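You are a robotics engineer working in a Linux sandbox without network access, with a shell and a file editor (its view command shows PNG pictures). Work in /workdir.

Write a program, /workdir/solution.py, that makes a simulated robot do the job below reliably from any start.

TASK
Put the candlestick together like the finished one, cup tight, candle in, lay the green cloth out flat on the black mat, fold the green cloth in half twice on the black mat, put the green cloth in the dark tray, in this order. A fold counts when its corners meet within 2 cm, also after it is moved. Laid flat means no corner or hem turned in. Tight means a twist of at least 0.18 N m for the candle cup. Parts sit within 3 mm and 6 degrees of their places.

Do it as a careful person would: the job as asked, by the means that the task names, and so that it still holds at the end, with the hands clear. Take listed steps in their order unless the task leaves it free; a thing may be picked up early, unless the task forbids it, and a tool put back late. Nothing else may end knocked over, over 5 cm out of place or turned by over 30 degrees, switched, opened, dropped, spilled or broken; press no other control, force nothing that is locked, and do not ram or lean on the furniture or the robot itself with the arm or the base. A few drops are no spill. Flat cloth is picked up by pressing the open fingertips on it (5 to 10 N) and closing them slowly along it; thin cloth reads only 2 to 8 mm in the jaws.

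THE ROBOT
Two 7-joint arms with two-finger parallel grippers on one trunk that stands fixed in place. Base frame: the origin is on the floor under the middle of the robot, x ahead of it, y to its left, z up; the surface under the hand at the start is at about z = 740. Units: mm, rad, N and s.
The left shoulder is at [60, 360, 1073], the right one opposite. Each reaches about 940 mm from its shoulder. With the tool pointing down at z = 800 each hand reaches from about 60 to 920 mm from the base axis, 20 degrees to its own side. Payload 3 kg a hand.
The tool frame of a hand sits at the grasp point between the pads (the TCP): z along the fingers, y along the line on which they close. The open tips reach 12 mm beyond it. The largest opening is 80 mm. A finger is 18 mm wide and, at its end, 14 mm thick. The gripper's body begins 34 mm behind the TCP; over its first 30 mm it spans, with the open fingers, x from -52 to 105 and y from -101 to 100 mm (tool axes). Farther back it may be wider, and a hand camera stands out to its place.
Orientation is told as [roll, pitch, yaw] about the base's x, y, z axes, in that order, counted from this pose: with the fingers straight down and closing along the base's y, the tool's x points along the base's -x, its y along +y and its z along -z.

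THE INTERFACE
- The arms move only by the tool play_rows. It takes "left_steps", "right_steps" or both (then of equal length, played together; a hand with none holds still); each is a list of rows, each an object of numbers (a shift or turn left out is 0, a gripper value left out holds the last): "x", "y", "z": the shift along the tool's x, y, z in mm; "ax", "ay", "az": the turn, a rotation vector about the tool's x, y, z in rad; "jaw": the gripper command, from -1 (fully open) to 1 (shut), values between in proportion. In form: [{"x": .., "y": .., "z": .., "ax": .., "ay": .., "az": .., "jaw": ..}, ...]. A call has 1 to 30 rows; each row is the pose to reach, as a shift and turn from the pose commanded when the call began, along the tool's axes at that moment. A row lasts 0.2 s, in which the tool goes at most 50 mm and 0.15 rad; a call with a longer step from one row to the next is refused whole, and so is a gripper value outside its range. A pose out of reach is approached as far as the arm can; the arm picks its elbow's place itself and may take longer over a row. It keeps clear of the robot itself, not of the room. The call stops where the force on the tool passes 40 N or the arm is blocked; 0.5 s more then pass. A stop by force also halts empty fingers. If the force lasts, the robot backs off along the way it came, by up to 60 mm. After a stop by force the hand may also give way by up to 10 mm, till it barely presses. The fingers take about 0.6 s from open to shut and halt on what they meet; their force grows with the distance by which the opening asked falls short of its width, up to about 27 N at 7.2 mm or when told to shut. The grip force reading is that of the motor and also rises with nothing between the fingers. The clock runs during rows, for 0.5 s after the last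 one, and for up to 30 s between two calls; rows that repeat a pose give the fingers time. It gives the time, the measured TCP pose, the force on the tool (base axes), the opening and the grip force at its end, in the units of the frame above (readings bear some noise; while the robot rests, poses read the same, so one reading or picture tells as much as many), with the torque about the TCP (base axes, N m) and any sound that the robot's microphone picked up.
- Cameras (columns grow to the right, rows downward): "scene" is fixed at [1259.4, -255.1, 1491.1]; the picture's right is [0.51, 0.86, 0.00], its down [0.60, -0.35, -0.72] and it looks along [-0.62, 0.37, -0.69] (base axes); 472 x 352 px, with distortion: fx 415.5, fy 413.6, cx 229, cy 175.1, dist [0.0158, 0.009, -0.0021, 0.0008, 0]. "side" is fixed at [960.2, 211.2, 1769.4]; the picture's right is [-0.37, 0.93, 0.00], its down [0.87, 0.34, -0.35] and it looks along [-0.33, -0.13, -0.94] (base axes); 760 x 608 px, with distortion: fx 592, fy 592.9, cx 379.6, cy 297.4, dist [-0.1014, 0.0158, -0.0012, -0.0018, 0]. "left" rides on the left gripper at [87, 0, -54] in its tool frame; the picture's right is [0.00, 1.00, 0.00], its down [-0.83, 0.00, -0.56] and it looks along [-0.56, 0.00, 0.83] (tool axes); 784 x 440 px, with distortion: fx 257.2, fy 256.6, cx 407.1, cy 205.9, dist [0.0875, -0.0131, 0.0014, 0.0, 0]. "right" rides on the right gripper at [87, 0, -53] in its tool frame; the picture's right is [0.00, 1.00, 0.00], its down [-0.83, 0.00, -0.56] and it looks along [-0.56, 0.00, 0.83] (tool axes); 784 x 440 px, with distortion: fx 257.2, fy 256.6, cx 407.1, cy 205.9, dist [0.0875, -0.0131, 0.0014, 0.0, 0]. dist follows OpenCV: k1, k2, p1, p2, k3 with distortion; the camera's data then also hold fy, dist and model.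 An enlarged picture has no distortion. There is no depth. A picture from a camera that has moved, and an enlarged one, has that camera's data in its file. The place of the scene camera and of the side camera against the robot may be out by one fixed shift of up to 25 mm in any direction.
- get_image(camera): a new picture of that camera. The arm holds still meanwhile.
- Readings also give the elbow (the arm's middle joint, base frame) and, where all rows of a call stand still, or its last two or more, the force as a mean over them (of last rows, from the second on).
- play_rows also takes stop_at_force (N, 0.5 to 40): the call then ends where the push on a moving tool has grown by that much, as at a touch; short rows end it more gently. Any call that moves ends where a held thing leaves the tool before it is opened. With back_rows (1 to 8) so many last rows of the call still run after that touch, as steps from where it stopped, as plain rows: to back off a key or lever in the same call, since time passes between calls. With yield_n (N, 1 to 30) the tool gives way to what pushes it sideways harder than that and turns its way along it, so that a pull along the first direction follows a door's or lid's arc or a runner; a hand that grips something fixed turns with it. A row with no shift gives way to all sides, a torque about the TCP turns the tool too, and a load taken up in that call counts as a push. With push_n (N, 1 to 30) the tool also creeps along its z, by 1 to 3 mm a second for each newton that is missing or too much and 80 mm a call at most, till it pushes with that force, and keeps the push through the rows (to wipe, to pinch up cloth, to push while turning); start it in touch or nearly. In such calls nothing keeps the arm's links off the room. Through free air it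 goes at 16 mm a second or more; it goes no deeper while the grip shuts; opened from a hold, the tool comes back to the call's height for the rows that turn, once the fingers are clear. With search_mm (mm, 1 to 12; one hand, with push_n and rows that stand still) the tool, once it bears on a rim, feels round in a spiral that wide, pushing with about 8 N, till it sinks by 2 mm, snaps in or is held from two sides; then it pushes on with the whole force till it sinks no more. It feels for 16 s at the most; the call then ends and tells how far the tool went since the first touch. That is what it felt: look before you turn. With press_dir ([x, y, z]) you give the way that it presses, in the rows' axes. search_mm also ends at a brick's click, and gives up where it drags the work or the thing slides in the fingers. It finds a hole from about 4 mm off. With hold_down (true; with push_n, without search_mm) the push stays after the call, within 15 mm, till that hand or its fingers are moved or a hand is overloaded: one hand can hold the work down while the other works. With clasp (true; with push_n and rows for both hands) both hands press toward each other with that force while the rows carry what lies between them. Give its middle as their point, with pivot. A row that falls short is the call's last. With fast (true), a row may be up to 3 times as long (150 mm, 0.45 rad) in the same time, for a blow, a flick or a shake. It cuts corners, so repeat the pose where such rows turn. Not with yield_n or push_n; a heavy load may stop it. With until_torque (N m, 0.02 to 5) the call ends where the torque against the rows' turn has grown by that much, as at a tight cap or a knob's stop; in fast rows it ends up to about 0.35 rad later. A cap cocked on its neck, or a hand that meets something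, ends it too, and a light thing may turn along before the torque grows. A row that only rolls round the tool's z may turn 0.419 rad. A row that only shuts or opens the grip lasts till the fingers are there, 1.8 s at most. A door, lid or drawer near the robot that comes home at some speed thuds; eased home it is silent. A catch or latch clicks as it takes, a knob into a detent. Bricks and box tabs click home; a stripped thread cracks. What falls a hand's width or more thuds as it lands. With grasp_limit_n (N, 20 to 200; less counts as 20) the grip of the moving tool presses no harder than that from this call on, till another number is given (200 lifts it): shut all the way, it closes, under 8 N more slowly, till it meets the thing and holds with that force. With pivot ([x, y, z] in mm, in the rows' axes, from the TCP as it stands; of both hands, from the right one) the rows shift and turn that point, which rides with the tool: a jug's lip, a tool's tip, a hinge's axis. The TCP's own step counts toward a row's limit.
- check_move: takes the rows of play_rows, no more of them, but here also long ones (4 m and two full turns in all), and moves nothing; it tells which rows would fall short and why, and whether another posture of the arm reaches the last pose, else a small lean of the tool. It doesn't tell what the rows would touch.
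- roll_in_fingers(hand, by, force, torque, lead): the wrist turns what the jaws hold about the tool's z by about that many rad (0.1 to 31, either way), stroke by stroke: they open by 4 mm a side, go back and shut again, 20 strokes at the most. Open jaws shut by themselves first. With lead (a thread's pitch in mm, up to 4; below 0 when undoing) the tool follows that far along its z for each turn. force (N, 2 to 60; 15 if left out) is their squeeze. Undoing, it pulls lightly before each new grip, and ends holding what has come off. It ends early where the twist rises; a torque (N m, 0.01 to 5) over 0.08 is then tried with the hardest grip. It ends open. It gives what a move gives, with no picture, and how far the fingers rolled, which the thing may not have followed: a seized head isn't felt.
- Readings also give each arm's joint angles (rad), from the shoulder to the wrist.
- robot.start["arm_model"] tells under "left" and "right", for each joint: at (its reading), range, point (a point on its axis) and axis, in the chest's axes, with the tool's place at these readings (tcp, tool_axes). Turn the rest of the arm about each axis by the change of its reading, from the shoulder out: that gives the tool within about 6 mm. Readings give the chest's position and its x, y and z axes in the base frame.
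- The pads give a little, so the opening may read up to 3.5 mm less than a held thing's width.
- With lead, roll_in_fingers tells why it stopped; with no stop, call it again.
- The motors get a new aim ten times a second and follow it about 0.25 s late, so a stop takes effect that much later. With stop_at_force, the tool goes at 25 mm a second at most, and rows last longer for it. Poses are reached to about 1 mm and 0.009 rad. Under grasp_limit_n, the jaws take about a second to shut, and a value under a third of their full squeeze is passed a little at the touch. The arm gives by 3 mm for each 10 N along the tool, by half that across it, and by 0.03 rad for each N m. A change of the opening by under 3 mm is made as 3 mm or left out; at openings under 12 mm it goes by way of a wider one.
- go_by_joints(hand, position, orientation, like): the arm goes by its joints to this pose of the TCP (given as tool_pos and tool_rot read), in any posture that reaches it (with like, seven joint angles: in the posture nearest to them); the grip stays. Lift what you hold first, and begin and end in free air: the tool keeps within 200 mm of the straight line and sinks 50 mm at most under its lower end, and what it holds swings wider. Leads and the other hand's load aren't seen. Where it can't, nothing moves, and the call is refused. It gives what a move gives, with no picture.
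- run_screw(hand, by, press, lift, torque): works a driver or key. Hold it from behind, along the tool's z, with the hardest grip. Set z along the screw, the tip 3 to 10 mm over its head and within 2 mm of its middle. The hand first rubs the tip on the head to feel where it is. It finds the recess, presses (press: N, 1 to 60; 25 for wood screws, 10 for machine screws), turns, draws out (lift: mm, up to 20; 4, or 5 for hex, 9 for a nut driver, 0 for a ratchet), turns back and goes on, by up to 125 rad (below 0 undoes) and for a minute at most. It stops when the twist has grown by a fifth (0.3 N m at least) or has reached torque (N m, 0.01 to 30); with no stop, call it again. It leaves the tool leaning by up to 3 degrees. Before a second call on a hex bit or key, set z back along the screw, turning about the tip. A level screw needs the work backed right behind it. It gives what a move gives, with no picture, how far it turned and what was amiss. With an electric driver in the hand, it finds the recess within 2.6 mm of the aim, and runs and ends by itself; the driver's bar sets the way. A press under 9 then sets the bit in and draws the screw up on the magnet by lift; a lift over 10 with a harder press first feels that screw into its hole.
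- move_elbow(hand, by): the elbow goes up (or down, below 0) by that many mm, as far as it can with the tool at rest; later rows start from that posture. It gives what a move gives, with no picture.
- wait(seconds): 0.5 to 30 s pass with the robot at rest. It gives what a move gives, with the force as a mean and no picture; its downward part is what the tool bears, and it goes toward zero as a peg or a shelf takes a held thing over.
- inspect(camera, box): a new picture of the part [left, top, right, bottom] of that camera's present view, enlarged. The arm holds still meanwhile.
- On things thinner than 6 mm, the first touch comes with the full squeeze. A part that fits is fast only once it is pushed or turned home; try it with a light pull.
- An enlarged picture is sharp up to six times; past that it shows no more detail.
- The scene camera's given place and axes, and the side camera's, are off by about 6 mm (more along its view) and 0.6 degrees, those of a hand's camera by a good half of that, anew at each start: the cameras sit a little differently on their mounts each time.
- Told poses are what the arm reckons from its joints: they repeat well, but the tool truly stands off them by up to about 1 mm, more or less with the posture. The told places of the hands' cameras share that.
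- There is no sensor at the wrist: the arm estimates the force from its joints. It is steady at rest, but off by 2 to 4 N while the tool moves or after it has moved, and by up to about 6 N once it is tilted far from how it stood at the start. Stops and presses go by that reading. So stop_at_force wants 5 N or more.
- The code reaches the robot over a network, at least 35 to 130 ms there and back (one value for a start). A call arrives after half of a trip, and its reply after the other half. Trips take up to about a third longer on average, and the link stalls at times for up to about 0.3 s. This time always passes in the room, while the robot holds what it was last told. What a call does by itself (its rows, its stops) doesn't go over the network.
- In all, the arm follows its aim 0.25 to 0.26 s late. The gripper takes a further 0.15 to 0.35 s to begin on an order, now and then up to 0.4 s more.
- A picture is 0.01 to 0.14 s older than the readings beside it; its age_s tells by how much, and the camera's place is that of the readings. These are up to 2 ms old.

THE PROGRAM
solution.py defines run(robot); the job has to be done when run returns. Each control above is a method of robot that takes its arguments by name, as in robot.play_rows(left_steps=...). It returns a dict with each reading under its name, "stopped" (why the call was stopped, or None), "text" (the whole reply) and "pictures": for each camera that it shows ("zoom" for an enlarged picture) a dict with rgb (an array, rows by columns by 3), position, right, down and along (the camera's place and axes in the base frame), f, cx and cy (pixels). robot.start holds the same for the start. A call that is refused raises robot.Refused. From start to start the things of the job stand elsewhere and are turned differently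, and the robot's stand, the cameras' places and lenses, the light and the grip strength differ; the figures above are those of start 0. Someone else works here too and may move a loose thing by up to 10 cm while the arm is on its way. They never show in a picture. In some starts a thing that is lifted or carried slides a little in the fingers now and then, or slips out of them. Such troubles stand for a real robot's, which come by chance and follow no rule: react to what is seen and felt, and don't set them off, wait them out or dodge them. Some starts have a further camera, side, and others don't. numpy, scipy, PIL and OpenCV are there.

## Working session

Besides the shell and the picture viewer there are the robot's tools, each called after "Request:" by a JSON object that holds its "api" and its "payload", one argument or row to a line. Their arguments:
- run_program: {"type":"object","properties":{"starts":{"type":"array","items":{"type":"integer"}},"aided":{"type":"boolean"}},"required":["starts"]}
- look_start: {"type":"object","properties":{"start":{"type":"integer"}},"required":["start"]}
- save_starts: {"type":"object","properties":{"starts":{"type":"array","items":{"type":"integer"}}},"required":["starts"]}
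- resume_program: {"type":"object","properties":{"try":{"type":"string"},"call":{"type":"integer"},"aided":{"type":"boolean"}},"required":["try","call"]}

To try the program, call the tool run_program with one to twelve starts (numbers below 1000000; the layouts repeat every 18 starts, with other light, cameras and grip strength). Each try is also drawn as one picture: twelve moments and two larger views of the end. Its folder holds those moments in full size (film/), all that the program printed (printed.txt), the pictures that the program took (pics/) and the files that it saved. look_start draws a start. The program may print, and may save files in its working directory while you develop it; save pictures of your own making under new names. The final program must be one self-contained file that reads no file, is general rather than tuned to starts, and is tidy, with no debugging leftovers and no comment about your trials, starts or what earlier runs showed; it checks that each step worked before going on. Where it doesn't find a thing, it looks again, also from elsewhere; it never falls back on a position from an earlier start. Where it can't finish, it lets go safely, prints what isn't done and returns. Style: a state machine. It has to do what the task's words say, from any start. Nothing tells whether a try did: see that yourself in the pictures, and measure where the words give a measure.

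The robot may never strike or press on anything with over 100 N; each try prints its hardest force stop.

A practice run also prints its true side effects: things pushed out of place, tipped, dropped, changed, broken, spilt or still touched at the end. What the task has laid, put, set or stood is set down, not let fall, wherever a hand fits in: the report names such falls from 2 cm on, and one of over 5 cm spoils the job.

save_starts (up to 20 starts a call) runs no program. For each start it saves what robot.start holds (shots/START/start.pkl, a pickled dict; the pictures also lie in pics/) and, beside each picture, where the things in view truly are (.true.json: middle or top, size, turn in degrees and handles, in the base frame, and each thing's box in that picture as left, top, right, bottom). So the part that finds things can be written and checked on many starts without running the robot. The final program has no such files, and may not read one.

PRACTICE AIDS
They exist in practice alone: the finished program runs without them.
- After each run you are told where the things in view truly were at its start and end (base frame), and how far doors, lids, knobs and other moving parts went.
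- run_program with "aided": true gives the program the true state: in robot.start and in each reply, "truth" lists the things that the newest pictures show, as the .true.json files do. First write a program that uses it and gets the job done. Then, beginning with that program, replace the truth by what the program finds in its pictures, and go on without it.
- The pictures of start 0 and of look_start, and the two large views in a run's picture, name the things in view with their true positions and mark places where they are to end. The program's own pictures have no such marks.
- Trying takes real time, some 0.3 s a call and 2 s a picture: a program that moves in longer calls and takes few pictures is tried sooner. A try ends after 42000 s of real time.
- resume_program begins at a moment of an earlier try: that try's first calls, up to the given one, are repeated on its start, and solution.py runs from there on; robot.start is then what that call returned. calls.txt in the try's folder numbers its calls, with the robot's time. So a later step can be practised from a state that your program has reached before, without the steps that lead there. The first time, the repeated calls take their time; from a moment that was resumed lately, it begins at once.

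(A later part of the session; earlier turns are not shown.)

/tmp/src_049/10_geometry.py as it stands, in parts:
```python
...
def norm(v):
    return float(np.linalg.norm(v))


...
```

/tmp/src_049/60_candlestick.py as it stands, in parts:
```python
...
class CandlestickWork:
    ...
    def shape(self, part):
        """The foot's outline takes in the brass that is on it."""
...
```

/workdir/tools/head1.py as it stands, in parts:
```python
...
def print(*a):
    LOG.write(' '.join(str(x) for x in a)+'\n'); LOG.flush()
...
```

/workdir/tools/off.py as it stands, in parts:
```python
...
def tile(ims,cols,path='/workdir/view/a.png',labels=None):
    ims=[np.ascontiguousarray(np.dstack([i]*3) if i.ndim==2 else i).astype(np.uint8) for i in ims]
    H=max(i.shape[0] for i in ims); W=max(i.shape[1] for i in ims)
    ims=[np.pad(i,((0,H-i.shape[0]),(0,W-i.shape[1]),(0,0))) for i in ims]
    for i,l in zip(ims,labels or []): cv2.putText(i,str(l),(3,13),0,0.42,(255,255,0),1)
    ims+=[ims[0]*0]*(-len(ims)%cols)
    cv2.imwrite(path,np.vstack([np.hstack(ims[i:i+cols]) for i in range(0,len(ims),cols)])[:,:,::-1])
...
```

View /tmp/m84.png

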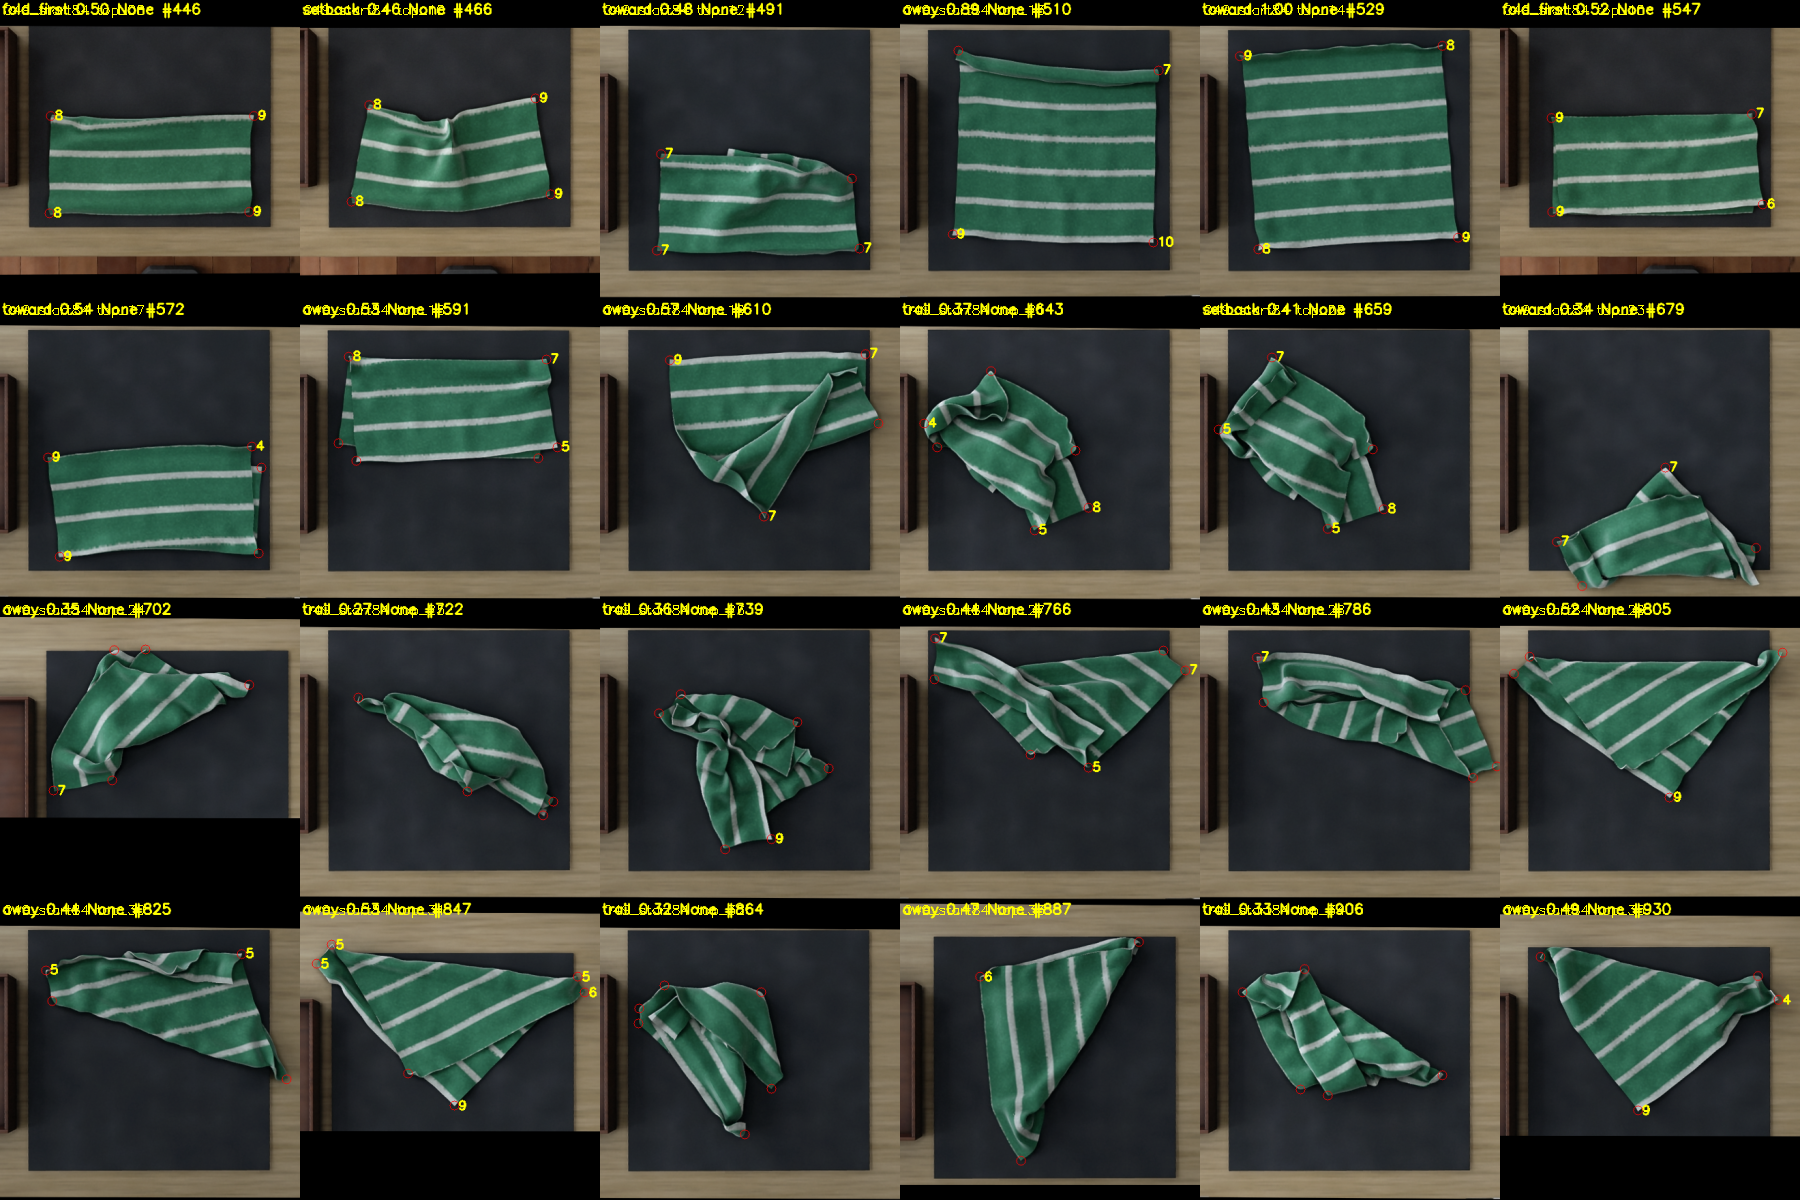

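```bash
cd /workdir; cat > /tmp/md.py <<'E'
import glob,json,numpy as np,itertools
rows=[]
for f in sorted(glob.glob('/workdir/runs/0*/log.txt')):
    M=[json.loads(l[5:]) for l in open(f,errors='ignore') if l.startswith('MEAS {')]
    for i,m in enumerate(M):
        if m.get('label') in('fold_second','stow') and m.get('corners') and m.get('folds')==2:
            C=np.array(m['corners']); D=max(np.linalg.norm(a-b) for a,b in itertools.combinations(C,2)); D2=max(np.linalg.norm((a-b)[:2]) for a,b in itertools.combinations(C,2))
            s=np.array(m['sides']); mis=max(np.abs(s-np.tile([151.5,149],2)).max(),1.6*max(m['gaps']),1.5*abs(m['area']-151.5*149)/300.5)
            rows.append((m['label'],round(mis,1),round(D,1),round(D2,1),f.split('/')[3],m['sides'],m['gaps']))
for lab in('fold_second','stow'):
    print(lab)
    for r in sorted(r for r in rows if r[0]==lab and r[1]<26): print('  ',*r[1:])
E
python /tmp/md.py; grep -a "MEAS" runs/049_start{85,86,89,93}/log.txt | grep -a '"fold_second"\|"stow"' | cut -c1-260; grep -a STANDING runs/049*/log.txt
```

```text
fold_second
   2.7 15.3 11.2 046_start68 [148.8, 147.5, 149.9, 150.4] [1.4, 0.8, -0.9, 1.0]
   2.7 16.4 15.2 046_start61 [151.0, 148.3, 149.2, 148.5] [1.4, 1.7, -0.7, 0.7]
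   3.1 12.9 11.4 046_start61 [148.6, 145.9, 152.3, 150.5] [0.2, -0.5, -0.3, 1.8]
   3.2 12.1 11.4 045_start56 [153.0, 147.3, 151.8, 150.5] [1.6, 2.0, 0.3, 1.9]
   3.2 13.3 9.8 046_start71 [151.1, 145.8, 151.4, 151.3] [1.2, 0.8, -0.9, 2.0]
   3.5 9.9 9.2 046_start64 [152.3, 145.5, 151.0, 148.3] [0.2, 1.7, 0.4, 1.7]
   3.5 15.5 11.2 046_start62 [150.3, 146.3, 148.0, 147.6] [-2.5, -0.1, 0.5, 1.3]
   4.6 29.3 29.1 021_start19 [152.6, 146.8, 148.0, 151.2] [2.9, -0.0, 0.2, 2.1]
   5.1 12.4 6.4 021_start17 [151.4, 151.8, 148.6, 150.9] [1.2, 3.2, -1.3, 2.5]
   5.1 13.0 9.1 045_start52 [150.7, 146.7, 150.7, 149.1] [-0.5, -0.2, -0.7, 3.2]
   5.1 21.0 21.0 045_start53 [153.3, 144.8, 150.0, 148.9] [3.2, -0.8, 0.2, 0.1]
   5.9 10.5 9.0 046_start62 [149.0, 144.6, 149.9, 151.3] [-1.1, -1.6, -0.2, 3.7]
   6.3 21.1 13.3 045_start58 [145.2, 146.3, 154.5, 152.3] [-1.6, 0.2, -0.3, 3.1]
   6.4 14.5 12.6 045_start55 [149.6, 144.6, 150.4, 151.9] [4.0, -0.4, 0.3, 2.9]
   6.6 17.7 13.9 046_start63 [153.1, 145.0, 149.6, 153.8] [4.1, 0.9, 0.2, 1.1]
   6.7 15.9 14.8 046_start68 [152.5, 145.4, 149.3, 153.0] [4.2, -1.0, -1.6, 1.3]
   8.5 18.7 10.2 046_start65 [148.1, 150.8, 149.4, 146.6] [-3.4, 5.3, 1.4, 2.4]
   8.6 10.3 9.5 021_start18 [149.3, 151.7, 142.9, 152.2] [2.5, 1.9, 0.8, 0.4]
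   9.3 13.3 13.2 045_start53 [149.7, 147.9, 151.0, 155.1] [5.8, 2.2, 0.3, 1.6]
   9.4 19.3 19.3 046_start69 [156.6, 145.5, 150.7, 152.6] [5.9, -0.4, -0.5, 2.0]
   10.2 32.0 24.2 021_start21 [156.0, 150.9, 144.0, 149.5] [6.4, 0.8, 1.5, -2.2]
   10.4 21.2 20.0 046_start60 [153.8, 148.0, 150.2, 154.0] [6.5, -0.1, 2.6, 4.8]
   10.6 28.4 20.2 022_start30 [149.0, 146.8, 154.5, 153.5] [5.1, 1.5, 0.7, 6.6]
   10.6 95.3 95.3 029_start42 [156.7, 155.8, 162.1, 149.7] [6.3, 2.7, 4.1, 4.9]
   12.0 25.8 25.8 021_start15 [152.8, 142.9, 145.7, 155.2] [0.3, 2.4, 2.4, 7.5]
   13.3 24.4 22.7 022_start35 [158.4, 145.9, 149.9, 150.7] [2.8, 8.3, -0.5, 0.3]
   13.5 20.1 20.1 021_start18 [151.9, 150.5, 138.0, 147.3] [5.7, 2.9, 1.3, -3.2]
   15.2 34.5 25.3 022_start28 [143.6, 147.8, 163.2, 152.2] [3.5, 3.0, 9.5, 1.9]
   16.0 23.9 23.7 045_start51 [164.9, 147.9, 151.0, 149.5] [10.0, 1.2, 1.2, 2.4]
   16.2 29.8 29.8 046_start69 [164.1, 145.5, 153.0, 153.3] [10.1, -2.9, 1.1, 3.7]
   16.5 27.6 26.2 046_start63 [160.4, 147.7, 145.4, 158.7] [10.3, 0.8, 2.1, 2.9]
   17.9 47.2 47.0 029_start36 [151.5, 147.8, 146.1, 166.9] [9.3, -1.3, -1.2, 2.2]
   18.4 38.4 36.5 021_start21 [161.9, 149.0, 147.3, 152.3] [11.5, 1.1, 4.8, 1.4]
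   19.4 76.6 76.5 029_start44 [157.5, 157.7, 149.9, 163.5] [9.5, 12.1, 1.4, 2.2]
   19.7 43.6 43.2 021_start22 [165.3, 149.0, 154.9, 155.6] [12.3, -0.3, 1.8, -1.2]
   20.3 23.7 22.8 022_start25 [143.3, 142.0, 164.8, 157.6] [2.4, -1.1, 0.4, 12.7]
   21.3 23.3 21.9 022_start24 [149.0, 138.0, 165.1, 165.2] [7.3, -2.0, 3.2, 13.3]
   21.6 26.7 26.6 022_start31 [145.9, 147.3, 164.4, 150.2] [-1.9, 2.8, 2.0, 13.5]
   21.9 33.1 33.1 045_start56 [158.5, 144.6, 149.5, 164.7] [13.7, -0.8, -0.8, 1.8]
   21.9 65.5 62.4 021_start12 [164.8, 147.0, 139.1, 151.8] [13.7, 1.6, 0.4, 0.5]
   22.5 58.6 58.6 045_start57 [156.5, 154.7, 135.6, 171.5] [4.9, -1.5, 8.2, 4.0]
   23.0 31.7 30.4 046_start66 [163.8, 143.0, 148.7, 158.6] [14.4, -3.6, 1.6, 1.0]
   23.3 32.6 31.6 022_start29 [134.0, 125.7, 167.1, 153.8] [8.7, 5.3, 12.6, 6.7]
   25.0 43.5 43.4 021_start15 [162.4, 142.8, 146.4, 157.6] [15.6, -0.6, 5.1, 1.5]
stow
   5.0 13.1 9.5 045_start52 [154.7, 148.0, 148.5, 152.1] [2.5, 3.1, 2.6, 1.2]
   5.3 8.6 7.0 046_start64 [155.1, 146.9, 146.9, 152.6] [2.0, 3.3, 2.6, 2.2]
   5.3 11.4 11.2 046_start61 [156.1, 148.5, 148.0, 152.0] [1.8, 3.0, 3.3, 0.8]
   5.5 28.1 17.5 021_start21 [150.7, 143.5, 150.7, 145.3] [0.3, 0.5, -1.0, 1.0]
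   5.9 23.8 23.8 021_start19 [153.5, 150.4, 145.6, 144.8] [2.3, 1.3, 1.4, -1.5]
   6.3 14.8 13.0 045_start55 [152.7, 146.0, 149.2, 155.3] [2.1, 2.2, 3.0, 2.0]
   7.2 8.9 8.9 046_start62 [153.8, 148.1, 147.5, 149.4] [2.0, 4.5, 3.7, 1.7]
   7.3 14.6 4.2 021_start17 [151.3, 148.5, 151.0, 141.7] [-0.4, 3.1, -0.8, -0.3]
   7.4 9.4 8.5 045_start56 [155.3, 146.7, 149.7, 155.9] [3.1, 2.4, 4.6, 2.3]
   7.5 12.8 10.2 046_start62 [154.8, 147.2, 145.5, 149.3] [2.0, 4.6, 4.7, 0.5]
   7.5 21.7 12.6 045_start58 [154.5, 149.4, 150.2, 153.4] [3.0, 2.3, 4.7, 0.5]
   8.3 28.7 20.6 022_start30 [143.2, 148.7, 149.3, 154.2] [3.7, 2.1, -1.4, 2.6]
   9.1 18.1 15.2 046_start63 [160.6, 144.5, 147.1, 154.2] [4.1, 1.7, 2.6, 1.5]
   10.1 10.5 7.1 046_start71 [153.7, 147.2, 150.8, 152.6] [1.5, 6.3, 5.1, 2.5]
   10.1 16.4 14.9 046_start61 [155.6, 145.2, 147.3, 157.9] [6.3, 1.9, 1.9, 0.9]
   11.4 7.8 6.0 021_start18 [152.5, 147.2, 144.2, 137.6] [2.6, 2.8, -0.6, -3.4]
   11.4 15.3 10.8 046_start68 [154.9, 145.7, 148.0, 155.8] [7.1, 0.4, 2.3, -0.2]
   11.4 22.9 22.7 021_start15 [148.9, 142.7, 147.4, 155.2] [4.9, -1.5, 7.1, 1.6]
   12.3 13.2 13.0 045_start53 [154.4, 146.6, 148.4, 161.3] [6.7, 3.0, 3.0, 2.7]
   13.0 22.2 21.6 029_start36 [154.3, 148.6, 146.4, 154.6] [8.1, -0.1, 1.7, 0.9]
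   13.3 18.5 16.1 046_start68 [155.1, 144.5, 148.5, 161.8] [8.3, 1.4, 3.1, 2.1]
   13.4 30.5 30.5 029_start42 [160.7, 152.6, 162.4, 160.6] [7.8, 3.2, 1.6, 8.4]
   13.4 31.2 30.8 022_start31 [151.1, 147.6, 154.7, 159.7] [7.2, 3.0, 0.5, 8.4]
   14.1 13.9 10.4 046_start65 [152.9, 150.8, 150.6, 148.9] [1.7, 8.8, 2.4, 2.9]
   14.9 20.2 17.0 022_start35 [152.3, 145.7, 140.8, 149.7] [3.6, 9.3, -2.9, -0.2]
   16.6 28.2 27.8 022_start24 [152.8, 143.7, 149.7, 158.1] [8.2, 10.4, -0.2, 4.8]
   16.7 32.1 22.4 022_start28 [134.8, 149.1, 148.9, 151.1] [2.2, 0.1, 6.8, 1.4]
   16.8 22.0 22.0 045_start53 [156.4, 145.6, 147.6, 164.6] [10.5, 1.7, 2.8, 2.1]
   17.3 26.3 25.8 045_start51 [162.4, 147.3, 151.0, 163.7] [10.8, 0.4, 9.3, 2.2]
   18.6 22.5 22.5 046_start69 [159.9, 147.9, 147.9, 162.8] [11.6, 0.8, 1.8, 1.5]
   19.0 70.5 70.1 029_start44 [152.7, 149.6, 145.2, 157.7] [11.9, 0.3, 3.8, -2.7]
   20.0 22.3 20.8 046_start60 [164.5, 145.0, 143.3, 153.9] [12.5, 4.6, 5.1, 0.8]
   21.4 28.7 26.9 022_start27 [146.1, 145.9, 162.9, 154.7] [-0.9, 4.1, -1.4, 13.4]
   21.4 55.2 54.9 022_start33 [149.0, 132.6, 168.7, 164.4] [5.0, 0.7, -4.0, 13.4]
   22.7 50.6 50.1 022_start29 [150.3, 136.0, 143.0, 151.2] [5.5, 14.2, -1.9, 9.1]
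   23.4 28.3 28.3 021_start18 [162.2, 142.7, 145.1, 158.9] [14.6, -3.5, 0.3, 3.2]
   25.1 59.9 59.8 045_start57 [153.9, 154.7, 135.9, 174.1] [3.9, 3.1, 5.5, 2.0]
   25.6 33.2 33.0 045_start56 [161.6, 150.1, 145.9, 171.3] [16.0, 2.7, 5.7, -0.5]
runs/049_start85/log.txt:MEAS {"label": "fold_second", "n": 459, "shot": 9, "t": 759.2, "folds": 2, "sides": [150.7, 145.0, 149.4, 154.3], "gaps": [7.0, -1.7, -1.6, 1.7], "area": 22723, "pts": [[627.4, 5.7], [776.7, 26.1], [761.1, 170.3], [612.2, 159.2]], "mis
runs/049_start85/log.txt:MEAS {"label": "fold_second", "n": 580, "shot": 15, "t": 1033.3, "folds": 2, "sides": [146.2, 145.9, 151.5, 151.7], "gaps": [2.1, -2.0, -0.2, 2.4], "area": 22488, "pts": [[631.6, 3.3], [776.1, 25.1], [757.7, 169.8], [607.2, 153.0]], "m
runs/049_start85/log.txt:MEAS {"label": "stow", "n": 602, "shot": 16, "t": 1081.0, "folds": 2, "sides": [151.1, 145.7, 147.8, 156.0], "gaps": [5.7, 0.8, 3.0, 0.9], "area": 22701, "pts": [[697.2, 310.1], [843.1, 349.5], [808.1, 491.0], [663.1, 462.4]], "misfit"
runs/049_start86/log.txt:MEAS {"label": "fold_second", "n": 638, "shot": 20, "t": 1151.2, "folds": 2, "sides": [164.9, 146.8, 142.4, 153.0], "gaps": [6.5, 7.6, -2.5, 1.3], "area": 23217, "pts": [[620.9, 13.3], [785.4, 25.3], [755.8, 169.1], [613.5, 166.2]], "m
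runs/049_start86/log.txt:MEAS {"label": "fold_second", "n": 898, "shot": 34, "t": 1734.4, "folds": 2, "sides": [155.8, 145.8, 150.0, 142.2], "gaps": [5.8, -2.5, 2.6, 0.6], "area": 22396, "pts": [[632.6, 5.0], [786.0, 32.1], [759.6, 175.5], [612.6, 145.8]], "mi
runs/049_start86/log.txt:MEAS {"label": "fold_second", "n": 1077, "shot": 43, "t": 2113.7, "folds": 2, "sides": [160.6, 146.6, 149.2, 151.5], "gaps": [8.6, 1.9, 2.7, 4.4], "area": 23176, "pts": [[629.8, 2.1], [788.1, 29.2], [759.9, 173.1], [612.1, 152.6]], "mi
runs/049_start86/log.txt:MEAS {"label": "fold_second", "n": 1242, "shot": 51, "t": 2483.3, "folds": 2, "sides": [172.8, 148.3, 147.7, 164.2], "gaps": [27.7, 1.0, 0.3, -1.3], "area": 24301, "pts": [[604.6, -2.2], [774.6, 28.5], [755.0, 175.5], [608.0, 162.0]], 
runs/049_start89/log.txt:MEAS {"label": "fold_second", "n": 543, "shot": 12, "t": 961.9, "folds": 2, "sides": [152.7, 148.2, 150.5, 147.1], "gaps": [1.7, 3.0, 0.2, 2.2], "area": 22753, "pts": [[627.1, 4.2], [779.2, 16.8], [760.6, 163.9], [610.8, 150.4]], "misf
runs/049_start89/log.txt:MEAS {"label": "stow", "n": 565, "shot": 13, "t": 1014.3, "folds": 2, "sides": [155.1, 147.8, 147.3, 155.3], "gaps": [3.9, 4.0, 3.2, 1.7], "area": 23044, "pts": [[707.8, 306.4], [855.3, 354.5], [805.5, 493.6], [663.3, 455.2]], "misfit"
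runs/049_start93/log.txt:MEAS {"label": "fold_second", "n": 396, "shot": 7, "t": 640.7, "folds": 2, "sides": [158.4, 145.7, 146.3, 151.8], "gaps": [7.1, -1.9, 2.9, 1.9], "area": 22874, "pts": [[603.5, 29.1], [761.6, 39.3], [751.4, 184.6], [605.2, 180.9]], "mis
runs/049_start93/log.txt:MEAS {"label": "fold_second", "n": 1290, "shot": 53, "t": 2577.3, "folds": 2, "sides": [148.7, 151.4, 150.5, 147.9], "gaps": [0.2, 0.9, 1.3, 1.8], "area": 22695, "pts": [[615.6, 31.8], [763.9, 42.8], [745.5, 193.1], [595.7, 178.3]], "m
runs/049_start93/log.txt:MEAS {"label": "stow", "n": 1313, "shot": 54, "t": 2624.7, "folds": 2, "sides": [150.0, 148.5, 152.7, 138.4], "gaps": [1.1, 2.4, 10.3, 2.3], "area": 21713, "pts": [[699.7, 414.7], [845.0, 452.0], [807.0, 595.6], [662.0, 547.8]], "misfi
runs/049_start93/log.txt:MEAS {"label": "fold_second", "n": 1613, "shot": 69, "t": 3286.9, "folds": 2, "sides": [167.6, 145.6, 149.4, 157.9], "gaps": [21.8, -2.7, 1.8, -2.1], "area": 23841, "pts": [[606.4, 8.5], [768.7, 50.5], [744.6, 194.1], [597.8, 166.2]], 
runs/049_start85/log.txt:STANDING 1.0
runs/049_start87/log.txt:STANDING 1.1
runs/049_start88/log.txt:STANDING 2.7
runs/049_start89/log.txt:STANDING 9.8
runs/049_start90/log.txt:STANDING 7.9
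runs/049_start92/log.txt:STANDING 2.1
runs/049_start93/log.txt:STANDING 9.8
runs/049_start94/log.txt:STANDING 0.2
runs/049_start95/log.txt:STANDING 6.4
```

```bash
cd /workdir; grep -a -A22 "STANDING" runs/04[5678]*/log.txt | grep -a "STANDING\|STATE smooth" | cut -c1-70 | tr '\n' ';'; echo; cat > /tmp/so.py <<'E'
import glob,json,numpy as np,cv2,re
for f in sorted(glob.glob('/workdir/runs/04[5689]*/log.txt')):
    L=open(f,errors='ignore').read().split('\n'); d=f[:-8]; strip=flat=None; n=0
    for i,l in enumerate(L):
        if l.startswith('MEAS {'):
            m=json.loads(l[5:])
            if m['folds']==0: flat=m
            if m['folds']==1 and m['label']=='fold_first': strip=m
        if l.startswith('STATE fold_second') and strip:
            n+=1; res=None; W=[]
            for k in L[i+1:]:
                if k.startswith('SETBACK'): res=k[20:60]; break
                if k.startswith('MEAS {'):
                    q=json.loads(k[5:]); s=np.array(q['sides']); res=round(max(np.abs(s-np.tile([151.5,149],2)).max(),1.6*max(q['gaps'])),1); break
                g=re.search(r"\|r n4 .* w([\d.]+) g([\d.]+)",k)
                if g and 'r n4 [6' in k and float(g[1])<15: W.append(f'{g[1]}/{g[2]}')
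                if k.startswith('closed'): cl=k[16:-1]
            im=cv2.imread(f"{d}/top_{strip['shot']:02d}.png").astype(float); h=im.shape[0]
            green=(im[...,1]>1.25*im[...,2])&(im[...,1]>60); green[:30]=0; mask=cv2.erode(cv2.morphologyEx(green.astype(np.uint8),cv2.MORPH_CLOSE,np.ones((21,21))),np.ones((15,15)))>0
            gy,gx=np.gradient(cv2.GaussianBlur(im[...,2],(0,0),1.5)); o='across' if (gx[mask]**2).sum()>(gy[mask]**2).sum() else 'along'
            print(d[-11:],n,o,flat['label'],'flat',flat['misfit'],'strip',strip['misfit'],np.round(strip['sides']).astype(int).tolist(),'L',cl,'R',W,'->',res)
E
python /tmp/so.py
```

```text
runs/046_start60/log.txt:STANDING 1.3;runs/046_start61/log.txt:STANDING 3.8;runs/046_start61/log.txt:STANDING 7.0;runs/046_start62/log.txt:STANDING 3.7;runs/046_start62/log.txt:STANDING 6.4;runs/046_start63/log.txt:STANDING 4.3;runs/046_start64/log.txt:STANDING 1.6;runs/046_start65/log.txt:STANDING 17.2;runs/046_start65/log.txt-STATE smooth t 1118.0 rt 6355;runs/046_start65/log.txt:STANDING 9.2;runs/046_start68/log.txt:STANDING 5.8;runs/046_start68/log.txt:STANDING 6.4;runs/046_start69/log.txt:STANDING 1.5;runs/046_start71/log.txt:STANDING 5.1;runs/048_start72/log.txt:STANDING 2.2;runs/048_start73/log.txt:STANDING 5.6;runs/048_start74/log.txt:STANDING 1.6;runs/048_start76/log.txt:STANDING 2.8;runs/048_start77/log.txt:STANDING 6.0;runs/048_start78/log.txt:STANDING 3.7;runs/048_start79/log.txt:STANDING 5.1;runs/048_start80/log.txt:STANDING 1.4;runs/048_start81/log.txt:STANDING 7.8;runs/048_start82/log.txt:STANDING 14.2;runs/048_start82/log.txt-STATE smooth t 1601.2 rt 7137;runs/048_start82/log.txt:STANDING 8.5;
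045_start48 1 across smooth flat 14.9 strip 4.0 [149, 296, 147, 297] L (5.0, 10.0) R ['4.2/39.2'] -> the hands were stopped while they carrie
045_start50 1 along smooth flat 5.9 strip 11.0 [143, 299, 139, 303] L (1.9, 31.1) R ['4.3/10.2'] -> 29.9
045_start50 2 across smooth flat 6.4 strip 7.2 [148, 294, 150, 299] L (3.2, 30.5) R ['4.3/31.1'] -> the hands were stopped while they carrie
045_start51 1 along smooth flat 10.7 strip 12.5 [148, 292, 142, 308] L (5.5, 5.8) R ['4.1/5.1'] -> 16.0
045_start52 1 along smooth flat 9.8 strip 6.3 [148, 298, 146, 302] L (3.2, 32.3) R ['4.6/31.9'] -> 5.1
045_start53 1 along smooth flat 6.2 strip 7.8 [146, 295, 143, 304] L (3.1, 39.3) R ['4.9/12.4'] -> 5.1
045_start53 2 along smooth flat 10.1 strip 6.1 [149, 294, 144, 300] L (4.7, 6.5) R ['3.4/39.1'] -> 9.3
045_start54 1 across smooth flat 6.3 strip 5.9 [152, 292, 148, 301] L (5.7, 10.0) R ['4.9/11.2'] -> the hands were stopped while they carrie
045_start55 1 along smooth flat 10.4 strip 6.3 [145, 294, 144, 300] L (2.8, 22.6) R ['7.1/6.0'] -> 28.8
045_start55 2 across smooth flat 9.0 strip 9.7 [147, 286, 149, 298] L (5.3, 4.1) R ['5.2/4.5'] -> 6.4
045_start56 1 along away flat 6.0 strip 5.3 [148, 297, 146, 300] L (4.9, 4.6) R ['3.6/31.7'] -> 3.2
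045_start56 2 along smooth flat 7.7 strip 6.1 [148, 295, 148, 302] L (5.3, 7.3) R ['7.2/3.4'] -> 21.9
045_start57 1 along smooth flat 8.7 strip 16.1 [151, 292, 148, 311] L (2.2, 19.9) R ['4.5/1.8'] -> 22.5
045_start58 1 along away flat 5.4 strip 7.0 [150, 296, 152, 301] L (4.2, 13.2) R ['6.0/5.2'] -> 6.3
045_start59 1 along away flat 7.2 strip 10.7 [146, 295, 142, 299] L (2.5, 25.8) R ['1.8/0.1'] -> the cloth slipped out of the fingers 
046_start60 1 along smooth flat 13.0 strip 9.5 [146, 294, 140, 294] L (2.5, 26.0) R ['1.0/0.0'] -> the cloth slipped out of the fingers 
046_start60 2 across smooth flat 11.5 strip 7.5 [142, 295, 147, 295] L (4.8, 7.9) R ['7.2/21.5'] -> 10.4
046_start61 1 along smooth flat 14.6 strip 4.6 [148, 299, 150, 297] L (5.2, 3.7) R ['4.1/20.8'] -> 3.1
046_start61 2 across away flat 6.9 strip 7.0 [147, 293, 143, 299] L (3.8, 20.7) R ['4.9/3.9'] -> 2.7
046_start62 1 across smooth flat 11.6 strip 3.8 [148, 294, 146, 296] L (3.3, 41.4) R ['4.4/40.7'] -> 5.9
046_start62 2 across toward flat 8.1 strip 6.9 [149, 292, 146, 301] L (4.2, 14.5) R ['4.4/9.8'] -> 3.5
046_start63 1 along smooth flat 13.3 strip 5.5 [148, 294, 144, 299] L (2.5, 23.1) R ['0.0/17.8'] -> the fingers closed on nothing 
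046_start63 2 across smooth flat 6.1 strip 8.6 [144, 295, 147, 298] L (3.6, 23.5) R ['11.0/23.4'] -> 16.5
046_start63 3 across smooth flat 11.4 strip 9.3 [141, 295, 150, 300] L (3.8, 23.2) R ['4.9/23.0'] -> 6.6
046_start64 1 along smooth flat 7.4 strip 6.9 [146, 295, 143, 303] L (3.2, 31.7) R ['4.8/32.2'] -> 3.5
046_start65 1 across smooth flat 13.3 strip 8.0 [144, 290, 144, 297] L (3.6, 24.0) R ['4.0/24.0'] -> 8.5
046_start65 2 across smooth flat 5.8 strip 3.4 [148, 296, 148, 297] L (2.4, 24.4) R ['2.6/4.8'] -> 146.9
046_start66 1 along smooth flat 8.4 strip 9.1 [153, 294, 145, 305] L (4.1, 12.6) R ['3.6/13.5'] -> 23.0
046_start68 1 along smooth flat 22.0 strip 6.0 [144, 295, 144, 301] L (4.6, 8.3) R ['4.0/15.1'] -> 6.7
046_start68 2 across smooth flat 10.6 strip 7.3 [145, 289, 151, 296] L (5.2, 7.9) R ['3.8/41.4'] -> 2.7
046_start69 1 along smooth flat 9.2 strip 6.5 [146, 296, 146, 302] L (3.0, 3.1) R ['3.9/6.9'] -> 16.2
046_start69 2 along away flat 7.0 strip 6.9 [143, 294, 151, 303] L (3.6, 24.7) R ['4.5/2.7'] -> 9.4
046_start71 1 along away flat 13.0 strip 2.8 [149, 297, 149, 298] L (3.8, 21.6) R ['4.2/22.0'] -> 3.2
048_start72 1 along smooth flat 8.3 strip 10.3 [142, 295, 140, 303] L (4.8, 6.4) R ['3.8/24.9'] -> 4.3
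048_start73 1 along away flat 7.9 strip 5.3 [145, 298, 146, 299] L (3.2, 35.0) R ['4.1/35.4'] -> 7.2
048_start74 1 along smooth flat 8.3 strip 9.2 [147, 295, 144, 305] L (4.8, 7.2) R ['4.0/11.9'] -> 7.2
048_start75 1 along toward flat 8.4 strip 6.8 [143, 299, 146, 300] L (4.6, 10.3) R ['5.0/6.8'] -> 4.5
048_start75 2 along smooth flat 16.6 strip 12.3 [157, 301, 147, 297] L (2.0, 32.3) R ['2.4/5.2'] -> 98.4
048_start75 3 along smooth flat 20.2 strip 23.5 [146, 298, 151, 314] L (2.0, 32.1) R ['2.8/5.2'] -> None
048_start76 1 along smooth flat 7.7 strip 7.8 [147, 296, 145, 304] L (5.0, 4.2) R ['4.6/2.3'] -> 3.7
048_start77 1 along away flat 11.9 strip 6.3 [147, 297, 147, 299] L (3.4, 30.9) R ['5.0/31.0'] -> 4.0
048_start78 1 along smooth flat 7.6 strip 4.7 [147, 295, 147, 301] L (4.1, 13.2) R ['4.1/12.7'] -> 6.1
048_start79 1 along smooth flat 13.4 strip 8.9 [144, 297, 141, 301] L (3.7, 24.7) R ['4.1/24.6'] -> 3.4
048_start80 1 across smooth flat 12.4 strip 8.8 [150, 290, 145, 301] L (4.7, 4.5) R ['2.5/7.8'] -> 9.7
048_start80 2 across smooth flat 11.7 strip 3.3 [148, 298, 147, 294] L (3.1, 39.0) R ['4.3/39.2'] -> 5.4
048_start81 1 along away flat 6.8 strip 6.4 [147, 298, 146, 301] L (4.5, 4.8) R ['3.8/21.4'] -> 4.5
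048_start82 1 along smooth flat 9.0 strip 10.2 [140, 296, 149, 298] L (2.7, 4.6) R ['4.0/6.5'] -> 14.4
048_start82 2 along away flat 8.4 strip 7.2 [146, 294, 144, 303] L (3.4, 31.1) R ['4.2/30.7'] -> 5.9
048_start83 1 across smooth flat 12.4 strip 6.9 [146, 292, 150, 297] L (3.5, 34.1) R ['3.7/12.7'] -> 12.3
048_start83 2 along smooth flat 18.0 strip 9.0 [143, 290, 145, 300] L (3.5, 33.8) R ['4.6/8.7'] -> 9.6
048_start83 3 along smooth flat 9.7 strip 5.8 [148, 292, 144, 300] L (5.5, 6.1) R ['3.9/12.6'] -> 6.3
048_start83 4 across smooth flat 7.4 strip 4.6 [146, 293, 152, 296] L (5.1, 8.0) R ['3.7/8.9'] -> 30.2
049_start84 1 along smooth flat 8.7 strip 7.2 [144, 295, 143, 298] L (2.3, 37.9) R [] -> the left hand has not got both layers 
049_start84 2 along smooth flat 9.0 strip 11.7 [148, 294, 138, 300] L (4.2, 12.6) R ['3.4/10.3', '4.6/7.1'] -> 37.1
049_start84 3 across smooth flat 10.6 strip 22.2 [150, 292, 150, 316] L (1.9, 37.9) R [] -> the left hand has not got both layers 
049_start84 4 across smooth flat 13.9 strip 27.9 [146, 293, 157, 314] L (2.7, 6.0) R [] -> the left hand has not got both layers 
049_start85 1 along away flat 8.4 strip 5.7 [146, 293, 144, 300] L (3.2, 38.9) R ['4.7/39.1'] -> 11.2
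049_start85 2 across smooth flat 5.9 strip 3.0 [149, 294, 148, 297] L (4.1, 12.5) R ['4.1/39.2'] -> 5.3
049_start86 1 across toward flat 7.7 strip 9.2 [146, 292, 144, 301] L (4.0, 11.3) R ['4.0/5.3', '4.0/33.1'] -> 13.4
049_start86 2 along smooth flat 15.7 strip 8.4 [142, 293, 145, 300] L (4.4, 6.3) R ['3.2/32.8', '4.8/7.4'] -> 9.3
049_start86 3 across smooth flat 8.7 strip 5.2 [145, 292, 149, 301] L (4.0, 10.2) R ['4.0/4.9', '4.2/6.4'] -> 13.8
049_start86 4 across toward flat 7.5 strip 9.6 [149, 295, 148, 298] L (4.4, 11.3) R ['4.0/6.0', '4.0/6.9'] -> 44.3
049_start87 1 along smooth flat 9.2 strip 7.3 [150, 296, 149, 300] L (5.0, 8.5) R ['4.0/31.2'] -> 4.3
049_start88 1 along smooth flat 4.6 strip 4.8 [148, 297, 145, 298] L (3.3, 24.3) R ['5.9/14.1'] -> 4.3
049_start89 1 along toward flat 10.8 strip 4.7 [147, 296, 146, 300] L (4.6, 8.4) R ['4.6/4.6'] -> 4.8
049_start90 1 along smooth flat 11.6 strip 6.2 [146, 297, 146, 302] L (4.1, 14.3) R ['4.1/40.5'] -> 5.8
049_start92 1 along smooth flat 11.8 strip 7.7 [142, 297, 142, 300] L (4.1, 9.6) R ['4.1/10.2'] -> 4.7
049_start93 1 along away flat 13.2 strip 12.4 [147, 292, 149, 308] L (3.8, 9.6) R ['3.2/39.0'] -> 11.4
049_start93 2 along smooth flat 11.6 strip 11.7 [144, 296, 138, 306] L (4.2, 12.8) R ['3.5/8.9', '3.8/14.1'] -> the hands were stopped while they carrie
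049_start93 3 across smooth flat 16.0 strip 6.7 [144, 299, 143, 298] L (3.2, 38.8) R ['4.5/5.1'] -> 2.9
049_start93 4 across smooth flat 16.6 strip 8.4 [142, 297, 152, 296] L (4.2, 13.6) R ['2.6/38.8', '3.8/12.0'] -> 34.9
049_start94 1 across away flat 4.1 strip 6.5 [150, 294, 150, 300] L (3.4, 31.4) R ['5.0/31.7'] -> 4.3
049_start95 1 across smooth flat 18.1 strip 4.3 [149, 298, 146, 297] L (5.2, 8.4) R ['4.7/33.9'] -> 5.4
```

```bash
cd /workdir; grep -a -B3 "SETBACK .*stopped while" runs/049_start93/log.txt | cut -c1-700; echo; grep -a -B3 "SETBACK .*blocked" runs/049_start86/log.txt | cut -c1-700; cat dev/cloth5.py; sed -n 150,215p src/10_geometry.py
```

```text
closed {'left': (1.9, 39.2), 'right': (7.4, 31.4)}
pinched {'left': (1.9, array([832.7, 264.8]), array([ 0.1, -1. ]), -3.1), 'right': (7.4, array([673.5, 181.8]), array([ 0.6, -0.8]), 0.6)}
  #681 play_rows {} t=1254.8 rt=5820 |l n14 [831.2, 264.4, 912.2] [0.002, 0.003, -3.082] F[-0.3, 0.7, -0.8] T[-0.1, -0.02, 0.17] w1.9 g39.3 J[2.69, -1.43, -1.68] |r n14 [673.4, 182.2, 886.2] [0.013, -0.131, 0.597] F[1.6, 0.5, -0.4] T[-0.11, 0.17, 0.04] w7.4 g32.4 J[0.65, 1.09, 0.16] >> right hand out of reach, approached as far as the arm can: row 4 (row 4: the arm would meet the other arm; short by 27.0 mm and 0.0 rad)
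SETBACK spread the hands were stopped while they carried the cloth 
--
  #911 play_rows {} t=1744.6 rt=8262 |r n1 [636.7, 182.8, 762.2] [-0.004, -0.522, 0.033] F[1.0, 2.1, 3.8] T[-0.19, 0.11, -0.02] w3.8 g14.2 J[0.56, 1.12, 0.32]
  #912 play_rows {} t=1747.3 rt=8297 |l n9 [742.1, 185.8, 921.7] [-0.002, -0.101, -3.107] F[-2.6, 1.1, 0.2] T[0.02, 0.12, 0.02] w4.2 g13.0 J[0.4, 0.7, -0.21] |r n9 [631.1, 181.3, 921.0] [0.005, -0.517, 0.03] F[2.6, 2.3, 0.6] T[-0.25, -0.04, -0.02] w3.8 g13.6 J[0.47, 0.82, 0.45]
  #913 play_rows {} t=1748.8 rt=8314 |l n20 [737.1, 185.5, 922.4] [-0.003, -0.098, -3.08] F[-2.8, -0.8, 1.2] T[0.17, 0.25, 0.06] w4.2 g12.8 J[0.41, 0.68, -0.22] |r n20 [623.2, 173.8, 922.5] [0.009, -0.511, 0.096] F[5.2, 1.8, 1.6] T[-0.13, 0.15, 0.02] w3.8 g13.8 J[0.78, 0.71, 0.0] >> left hand out of reach, approached as far as the arm can: row 1 (row 1: the arm would meet the other arm; short by 6.0 mm and 0.035 rad)
SETBACK fold_second the hands were stopped while they carried the cloth 

  #429 play_rows {} t=703.4 rt=2922 |r n8 [683.2, 42.2, 1059.6] [0.002, 0.0, 2.288] F[-0.5, -0.3, -0.6] T[0.02, 0.0, -0.03] w43.8 g0.0 J[0.3, 0.71, 0.45]
  #430 play_rows {} t=706.6 rt=2929 |l n13 [866.1, 190.1, 1060.9] [0.06, -0.241, -0.457] F[1.0, 0.1, 0.6] T[0.13, 0.08, 0.14] w43.6 g0.1 J[0.06, 0.9, 0.32]
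  #431 play_rows {} t=708.8 rt=2935 |l n8 [866.3, 189.2, 1022.6] [0.047, -0.234, -0.457] F[-0.2, 1.0, 1.5] T[0.18, 0.19, -0.02] w43.6 g0.1 J[-0.16, 1.02, 0.78] |r n8 [683.1, 43.1, 1042.1] [0.0, 0.002, 2.29] F[-0.9, 0.2, 2.1] T[-0.06, 0.03, -0.04] w43.8 g0.1 J[0.29, 0.72, 0.44] >> right hand out of reach, approached as far as the arm can: row 1 (row 1: the arm would meet the other arm; short by 20.0 mm and 0.0 rad)
SETBACK spread the way down to the cloth was blocked 
import pickle
def keep(spy,view,label):
    _n[0]+=1; c=spy.truth.get('green cloth',{}).get('own_corners')
    pickle.dump(dict(rgb=view.rgb,position=view.position,right=view.axes[:,0],down=view.axes[:,1],along=view.axes[:,2],f=view.focal[0],fy=view.focal[1],cx=view.middle[0],cy=view.middle[1],dist=view.dist,hidden=view.hidden,corners=c,label=label,shot=_shots[0],n=spy.n),open(f'view_{_n[0]:03d}.pkl','wb'))
    log('KEEP',json.dumps(dict(k=_n[0],label=label,shot=_shots[0],corners=c)))
def low_views(spy,job):
    b=job.bench; a=b.arms; z=b.mat_z; nr,fr,fl,nl=job.shape.corners(); b.park('left')
    poses=[(Pose(at((nr+fr)/2+[-15,-15],z+45),math.pi/2,(0,.42)),[at(nr+[-25,0],z-5),at(fr+[20,0],z+25)],'side'),
           (Pose(at(nr+[5,5],z+45),math.pi/4,.42*way(math.pi/4)),at(nr+[12,12],z)+34*box_corners((-1,1),(-1,1),(0,.5)),'corner'),
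           (Pose(at((nr+nl)/2+[-15,-15],z+45),0.,(.42,0)),[at(nr+[0,-25],z-5),at(nl+[0,20],z+25)],'front')]
    b.cruise('right',b.aloft('right',poses[0][0].point,poses[0][0].yaw),width=80.); a.move('right',poses[0][0].moved(UP*80))
    for p,pts,label in poses: a.move('right',p); keep(spy,a.zoom('right',np.array(pts)),label)
    b.park('right')
def vary(job,k,n):
    w=job.cloth; w.ARCH_HEIGHT,w.ARCH_OPENING=[(60.,42.),(54.,36.),(54.,46.)][(k+n)%3]; job.SLACK=(12.,20.,30.)
    return dict(h=w.ARCH_HEIGHT,opening=w.ARCH_OPENING)
def instrument(spy,job):
    w=job.cloth; b=job.bench; nip=w.nip; stow=w.stow; go=w.go_to; seen=w.seen_from
    def nip2(*a): keep(spy,b.arms.look('right'),'astride'); nip(*a); keep(spy,b.arms.look('right'),f"shut {b.arms.width('left')} {b.arms.width('right')}")
    def stow2(s):
        if not job.stowed: low_views(spy,job)
        stow(s)
    def go2(g):
        if list(g)==['left'] and b.arms.aim['right'].point[2]<900: keep(spy,b.arms.look('right'),'strip front')
        go(g)
    def seen2(hand,middle,size=None):
        s=seen(hand,middle,size)
        if s and (job.folds or s.area>.9*292**2): keep(spy,s.view,f'top {job.folds} {int(job.stowed)}')
        return s
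    w.nip=nip2; w.stow=stow2; w.go_to=go2; w.seen_from=seen2
def run(robot): cloth_job(robot,vary,4400,peek_in=(),extra=instrument)

    def paint(self, mask, points, value=1):
        """Draw a convex solid into a mask of this picture."""
        pixels = self.project(points)
        pixels = pixels[pixels[:, 0] > -1e4]
        if len(pixels) > 2:
            cv2.fillConvexPoly(mask, cv2.convexHull(np.round(pixels * 16).astype(np.int32)), value, shift=4)
        return mask

    def white_balance(self, solids):
        """The gains that take the camera's colour cast off these white solids."""
        mask = np.zeros_like(self.hidden)
        for points in solids:
            self.paint(mask, points)
        colours = self.rgb[cv2.erode(mask, np.ones((9, 9), np.uint8)) > 0] + 2.0
        lit = colours[(colours[:, 1] > np.percentile(colours[:, 1], 30)) & (colours.max(1) < 250)]
        return np.clip(np.median(lit[:, 1:2] / lit, 0), 0.8, 1.25) if len(lit) > 500 else np.ones(3)

    def correct(self, error):
        """Allow for the camera's seat on its mount: a shift and a turn, in the camera's axes."""
        self.position = self.told_position + self.told_axes @ error[:3]
        self.axes = self.told_axes @ Rotation.from_rotvec(error[3:]).as_matrix()
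        return self

    def project(self, points):
        """Pixels of points; those behind or far beside the camera land outside the picture."""
        local = (np.asarray(points, float) - self.position) @ self.axes
        depth = np.maximum(local[..., 2], 1e-3)
        x, y = local[..., 0] / depth, local[..., 1] / depth
        r2 = x * x + y * y
        k1, k2, p1, p2, k3 = self.dist
        gain = 1 + r2 * (k1 + r2 * (k2 + r2 * k3))
        bent = np.stack([x * gain + 2 * p1 * x * y + p2 * (r2 + 2 * x * x),
                         y * gain + p1 * (r2 + 2 * y * y) + 2 * p2 * x * y], -1)
        return np.where((r2 < 4.0)[..., None], bent * self.focal + self.middle, -1e4)

    def sees(self, points, border=2.0):
        """Which points lie in the picture and not behind a hand."""
        pixels = self.project(points)
        inside = np.all((pixels >= border) & (pixels <= self.size - 1 - border), -1)
        index = np.clip(pixels, 0, self.size - 1).astype(int)
        return inside & (self.hidden[index[..., 1], index[..., 0]] == 0)

    def on_plane(self, pixels, z):
        """Where the rays through these pixels meet the level plane at z."""
        flat = (np.asarray(pixels, float).reshape(-1, 1, 2) - self.middle) / self.focal
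        flat = cv2.undistortPoints(flat, np.eye(3), self.dist).reshape(-1, 2)
        rays = at(flat, 1.0) @ self.axes.T
        return self.position + rays * ((z - self.position[2]) / np.minimum(rays[:, 2], -1e-3))[:, None]

    def sample(self, points, image=None):
        """The picture's values (or those of a map made from it) at a 2-D array of points."""
        pixels = self.project(points).astype(np.float32)
        image = self.rgb if image is None else np.asarray(image, np.float32)
        return cv2.remap(image, pixels[..., 0], pixels[..., 1], cv2.INTER_LINEAR)


class Grid:
    """A patch of the table as an array: rows along x, columns along y."""

    def __init__(self, low, high, cell):
        self.low, self.cell = np.array(low, float), cell
        steps = [np.arange(a, b, cell) for a, b in zip(low, high)]
        self.xy = np.stack(np.meshgrid(*steps, indexing="ij"), -1)
        self.shape = self.xy.shape[:2]
```

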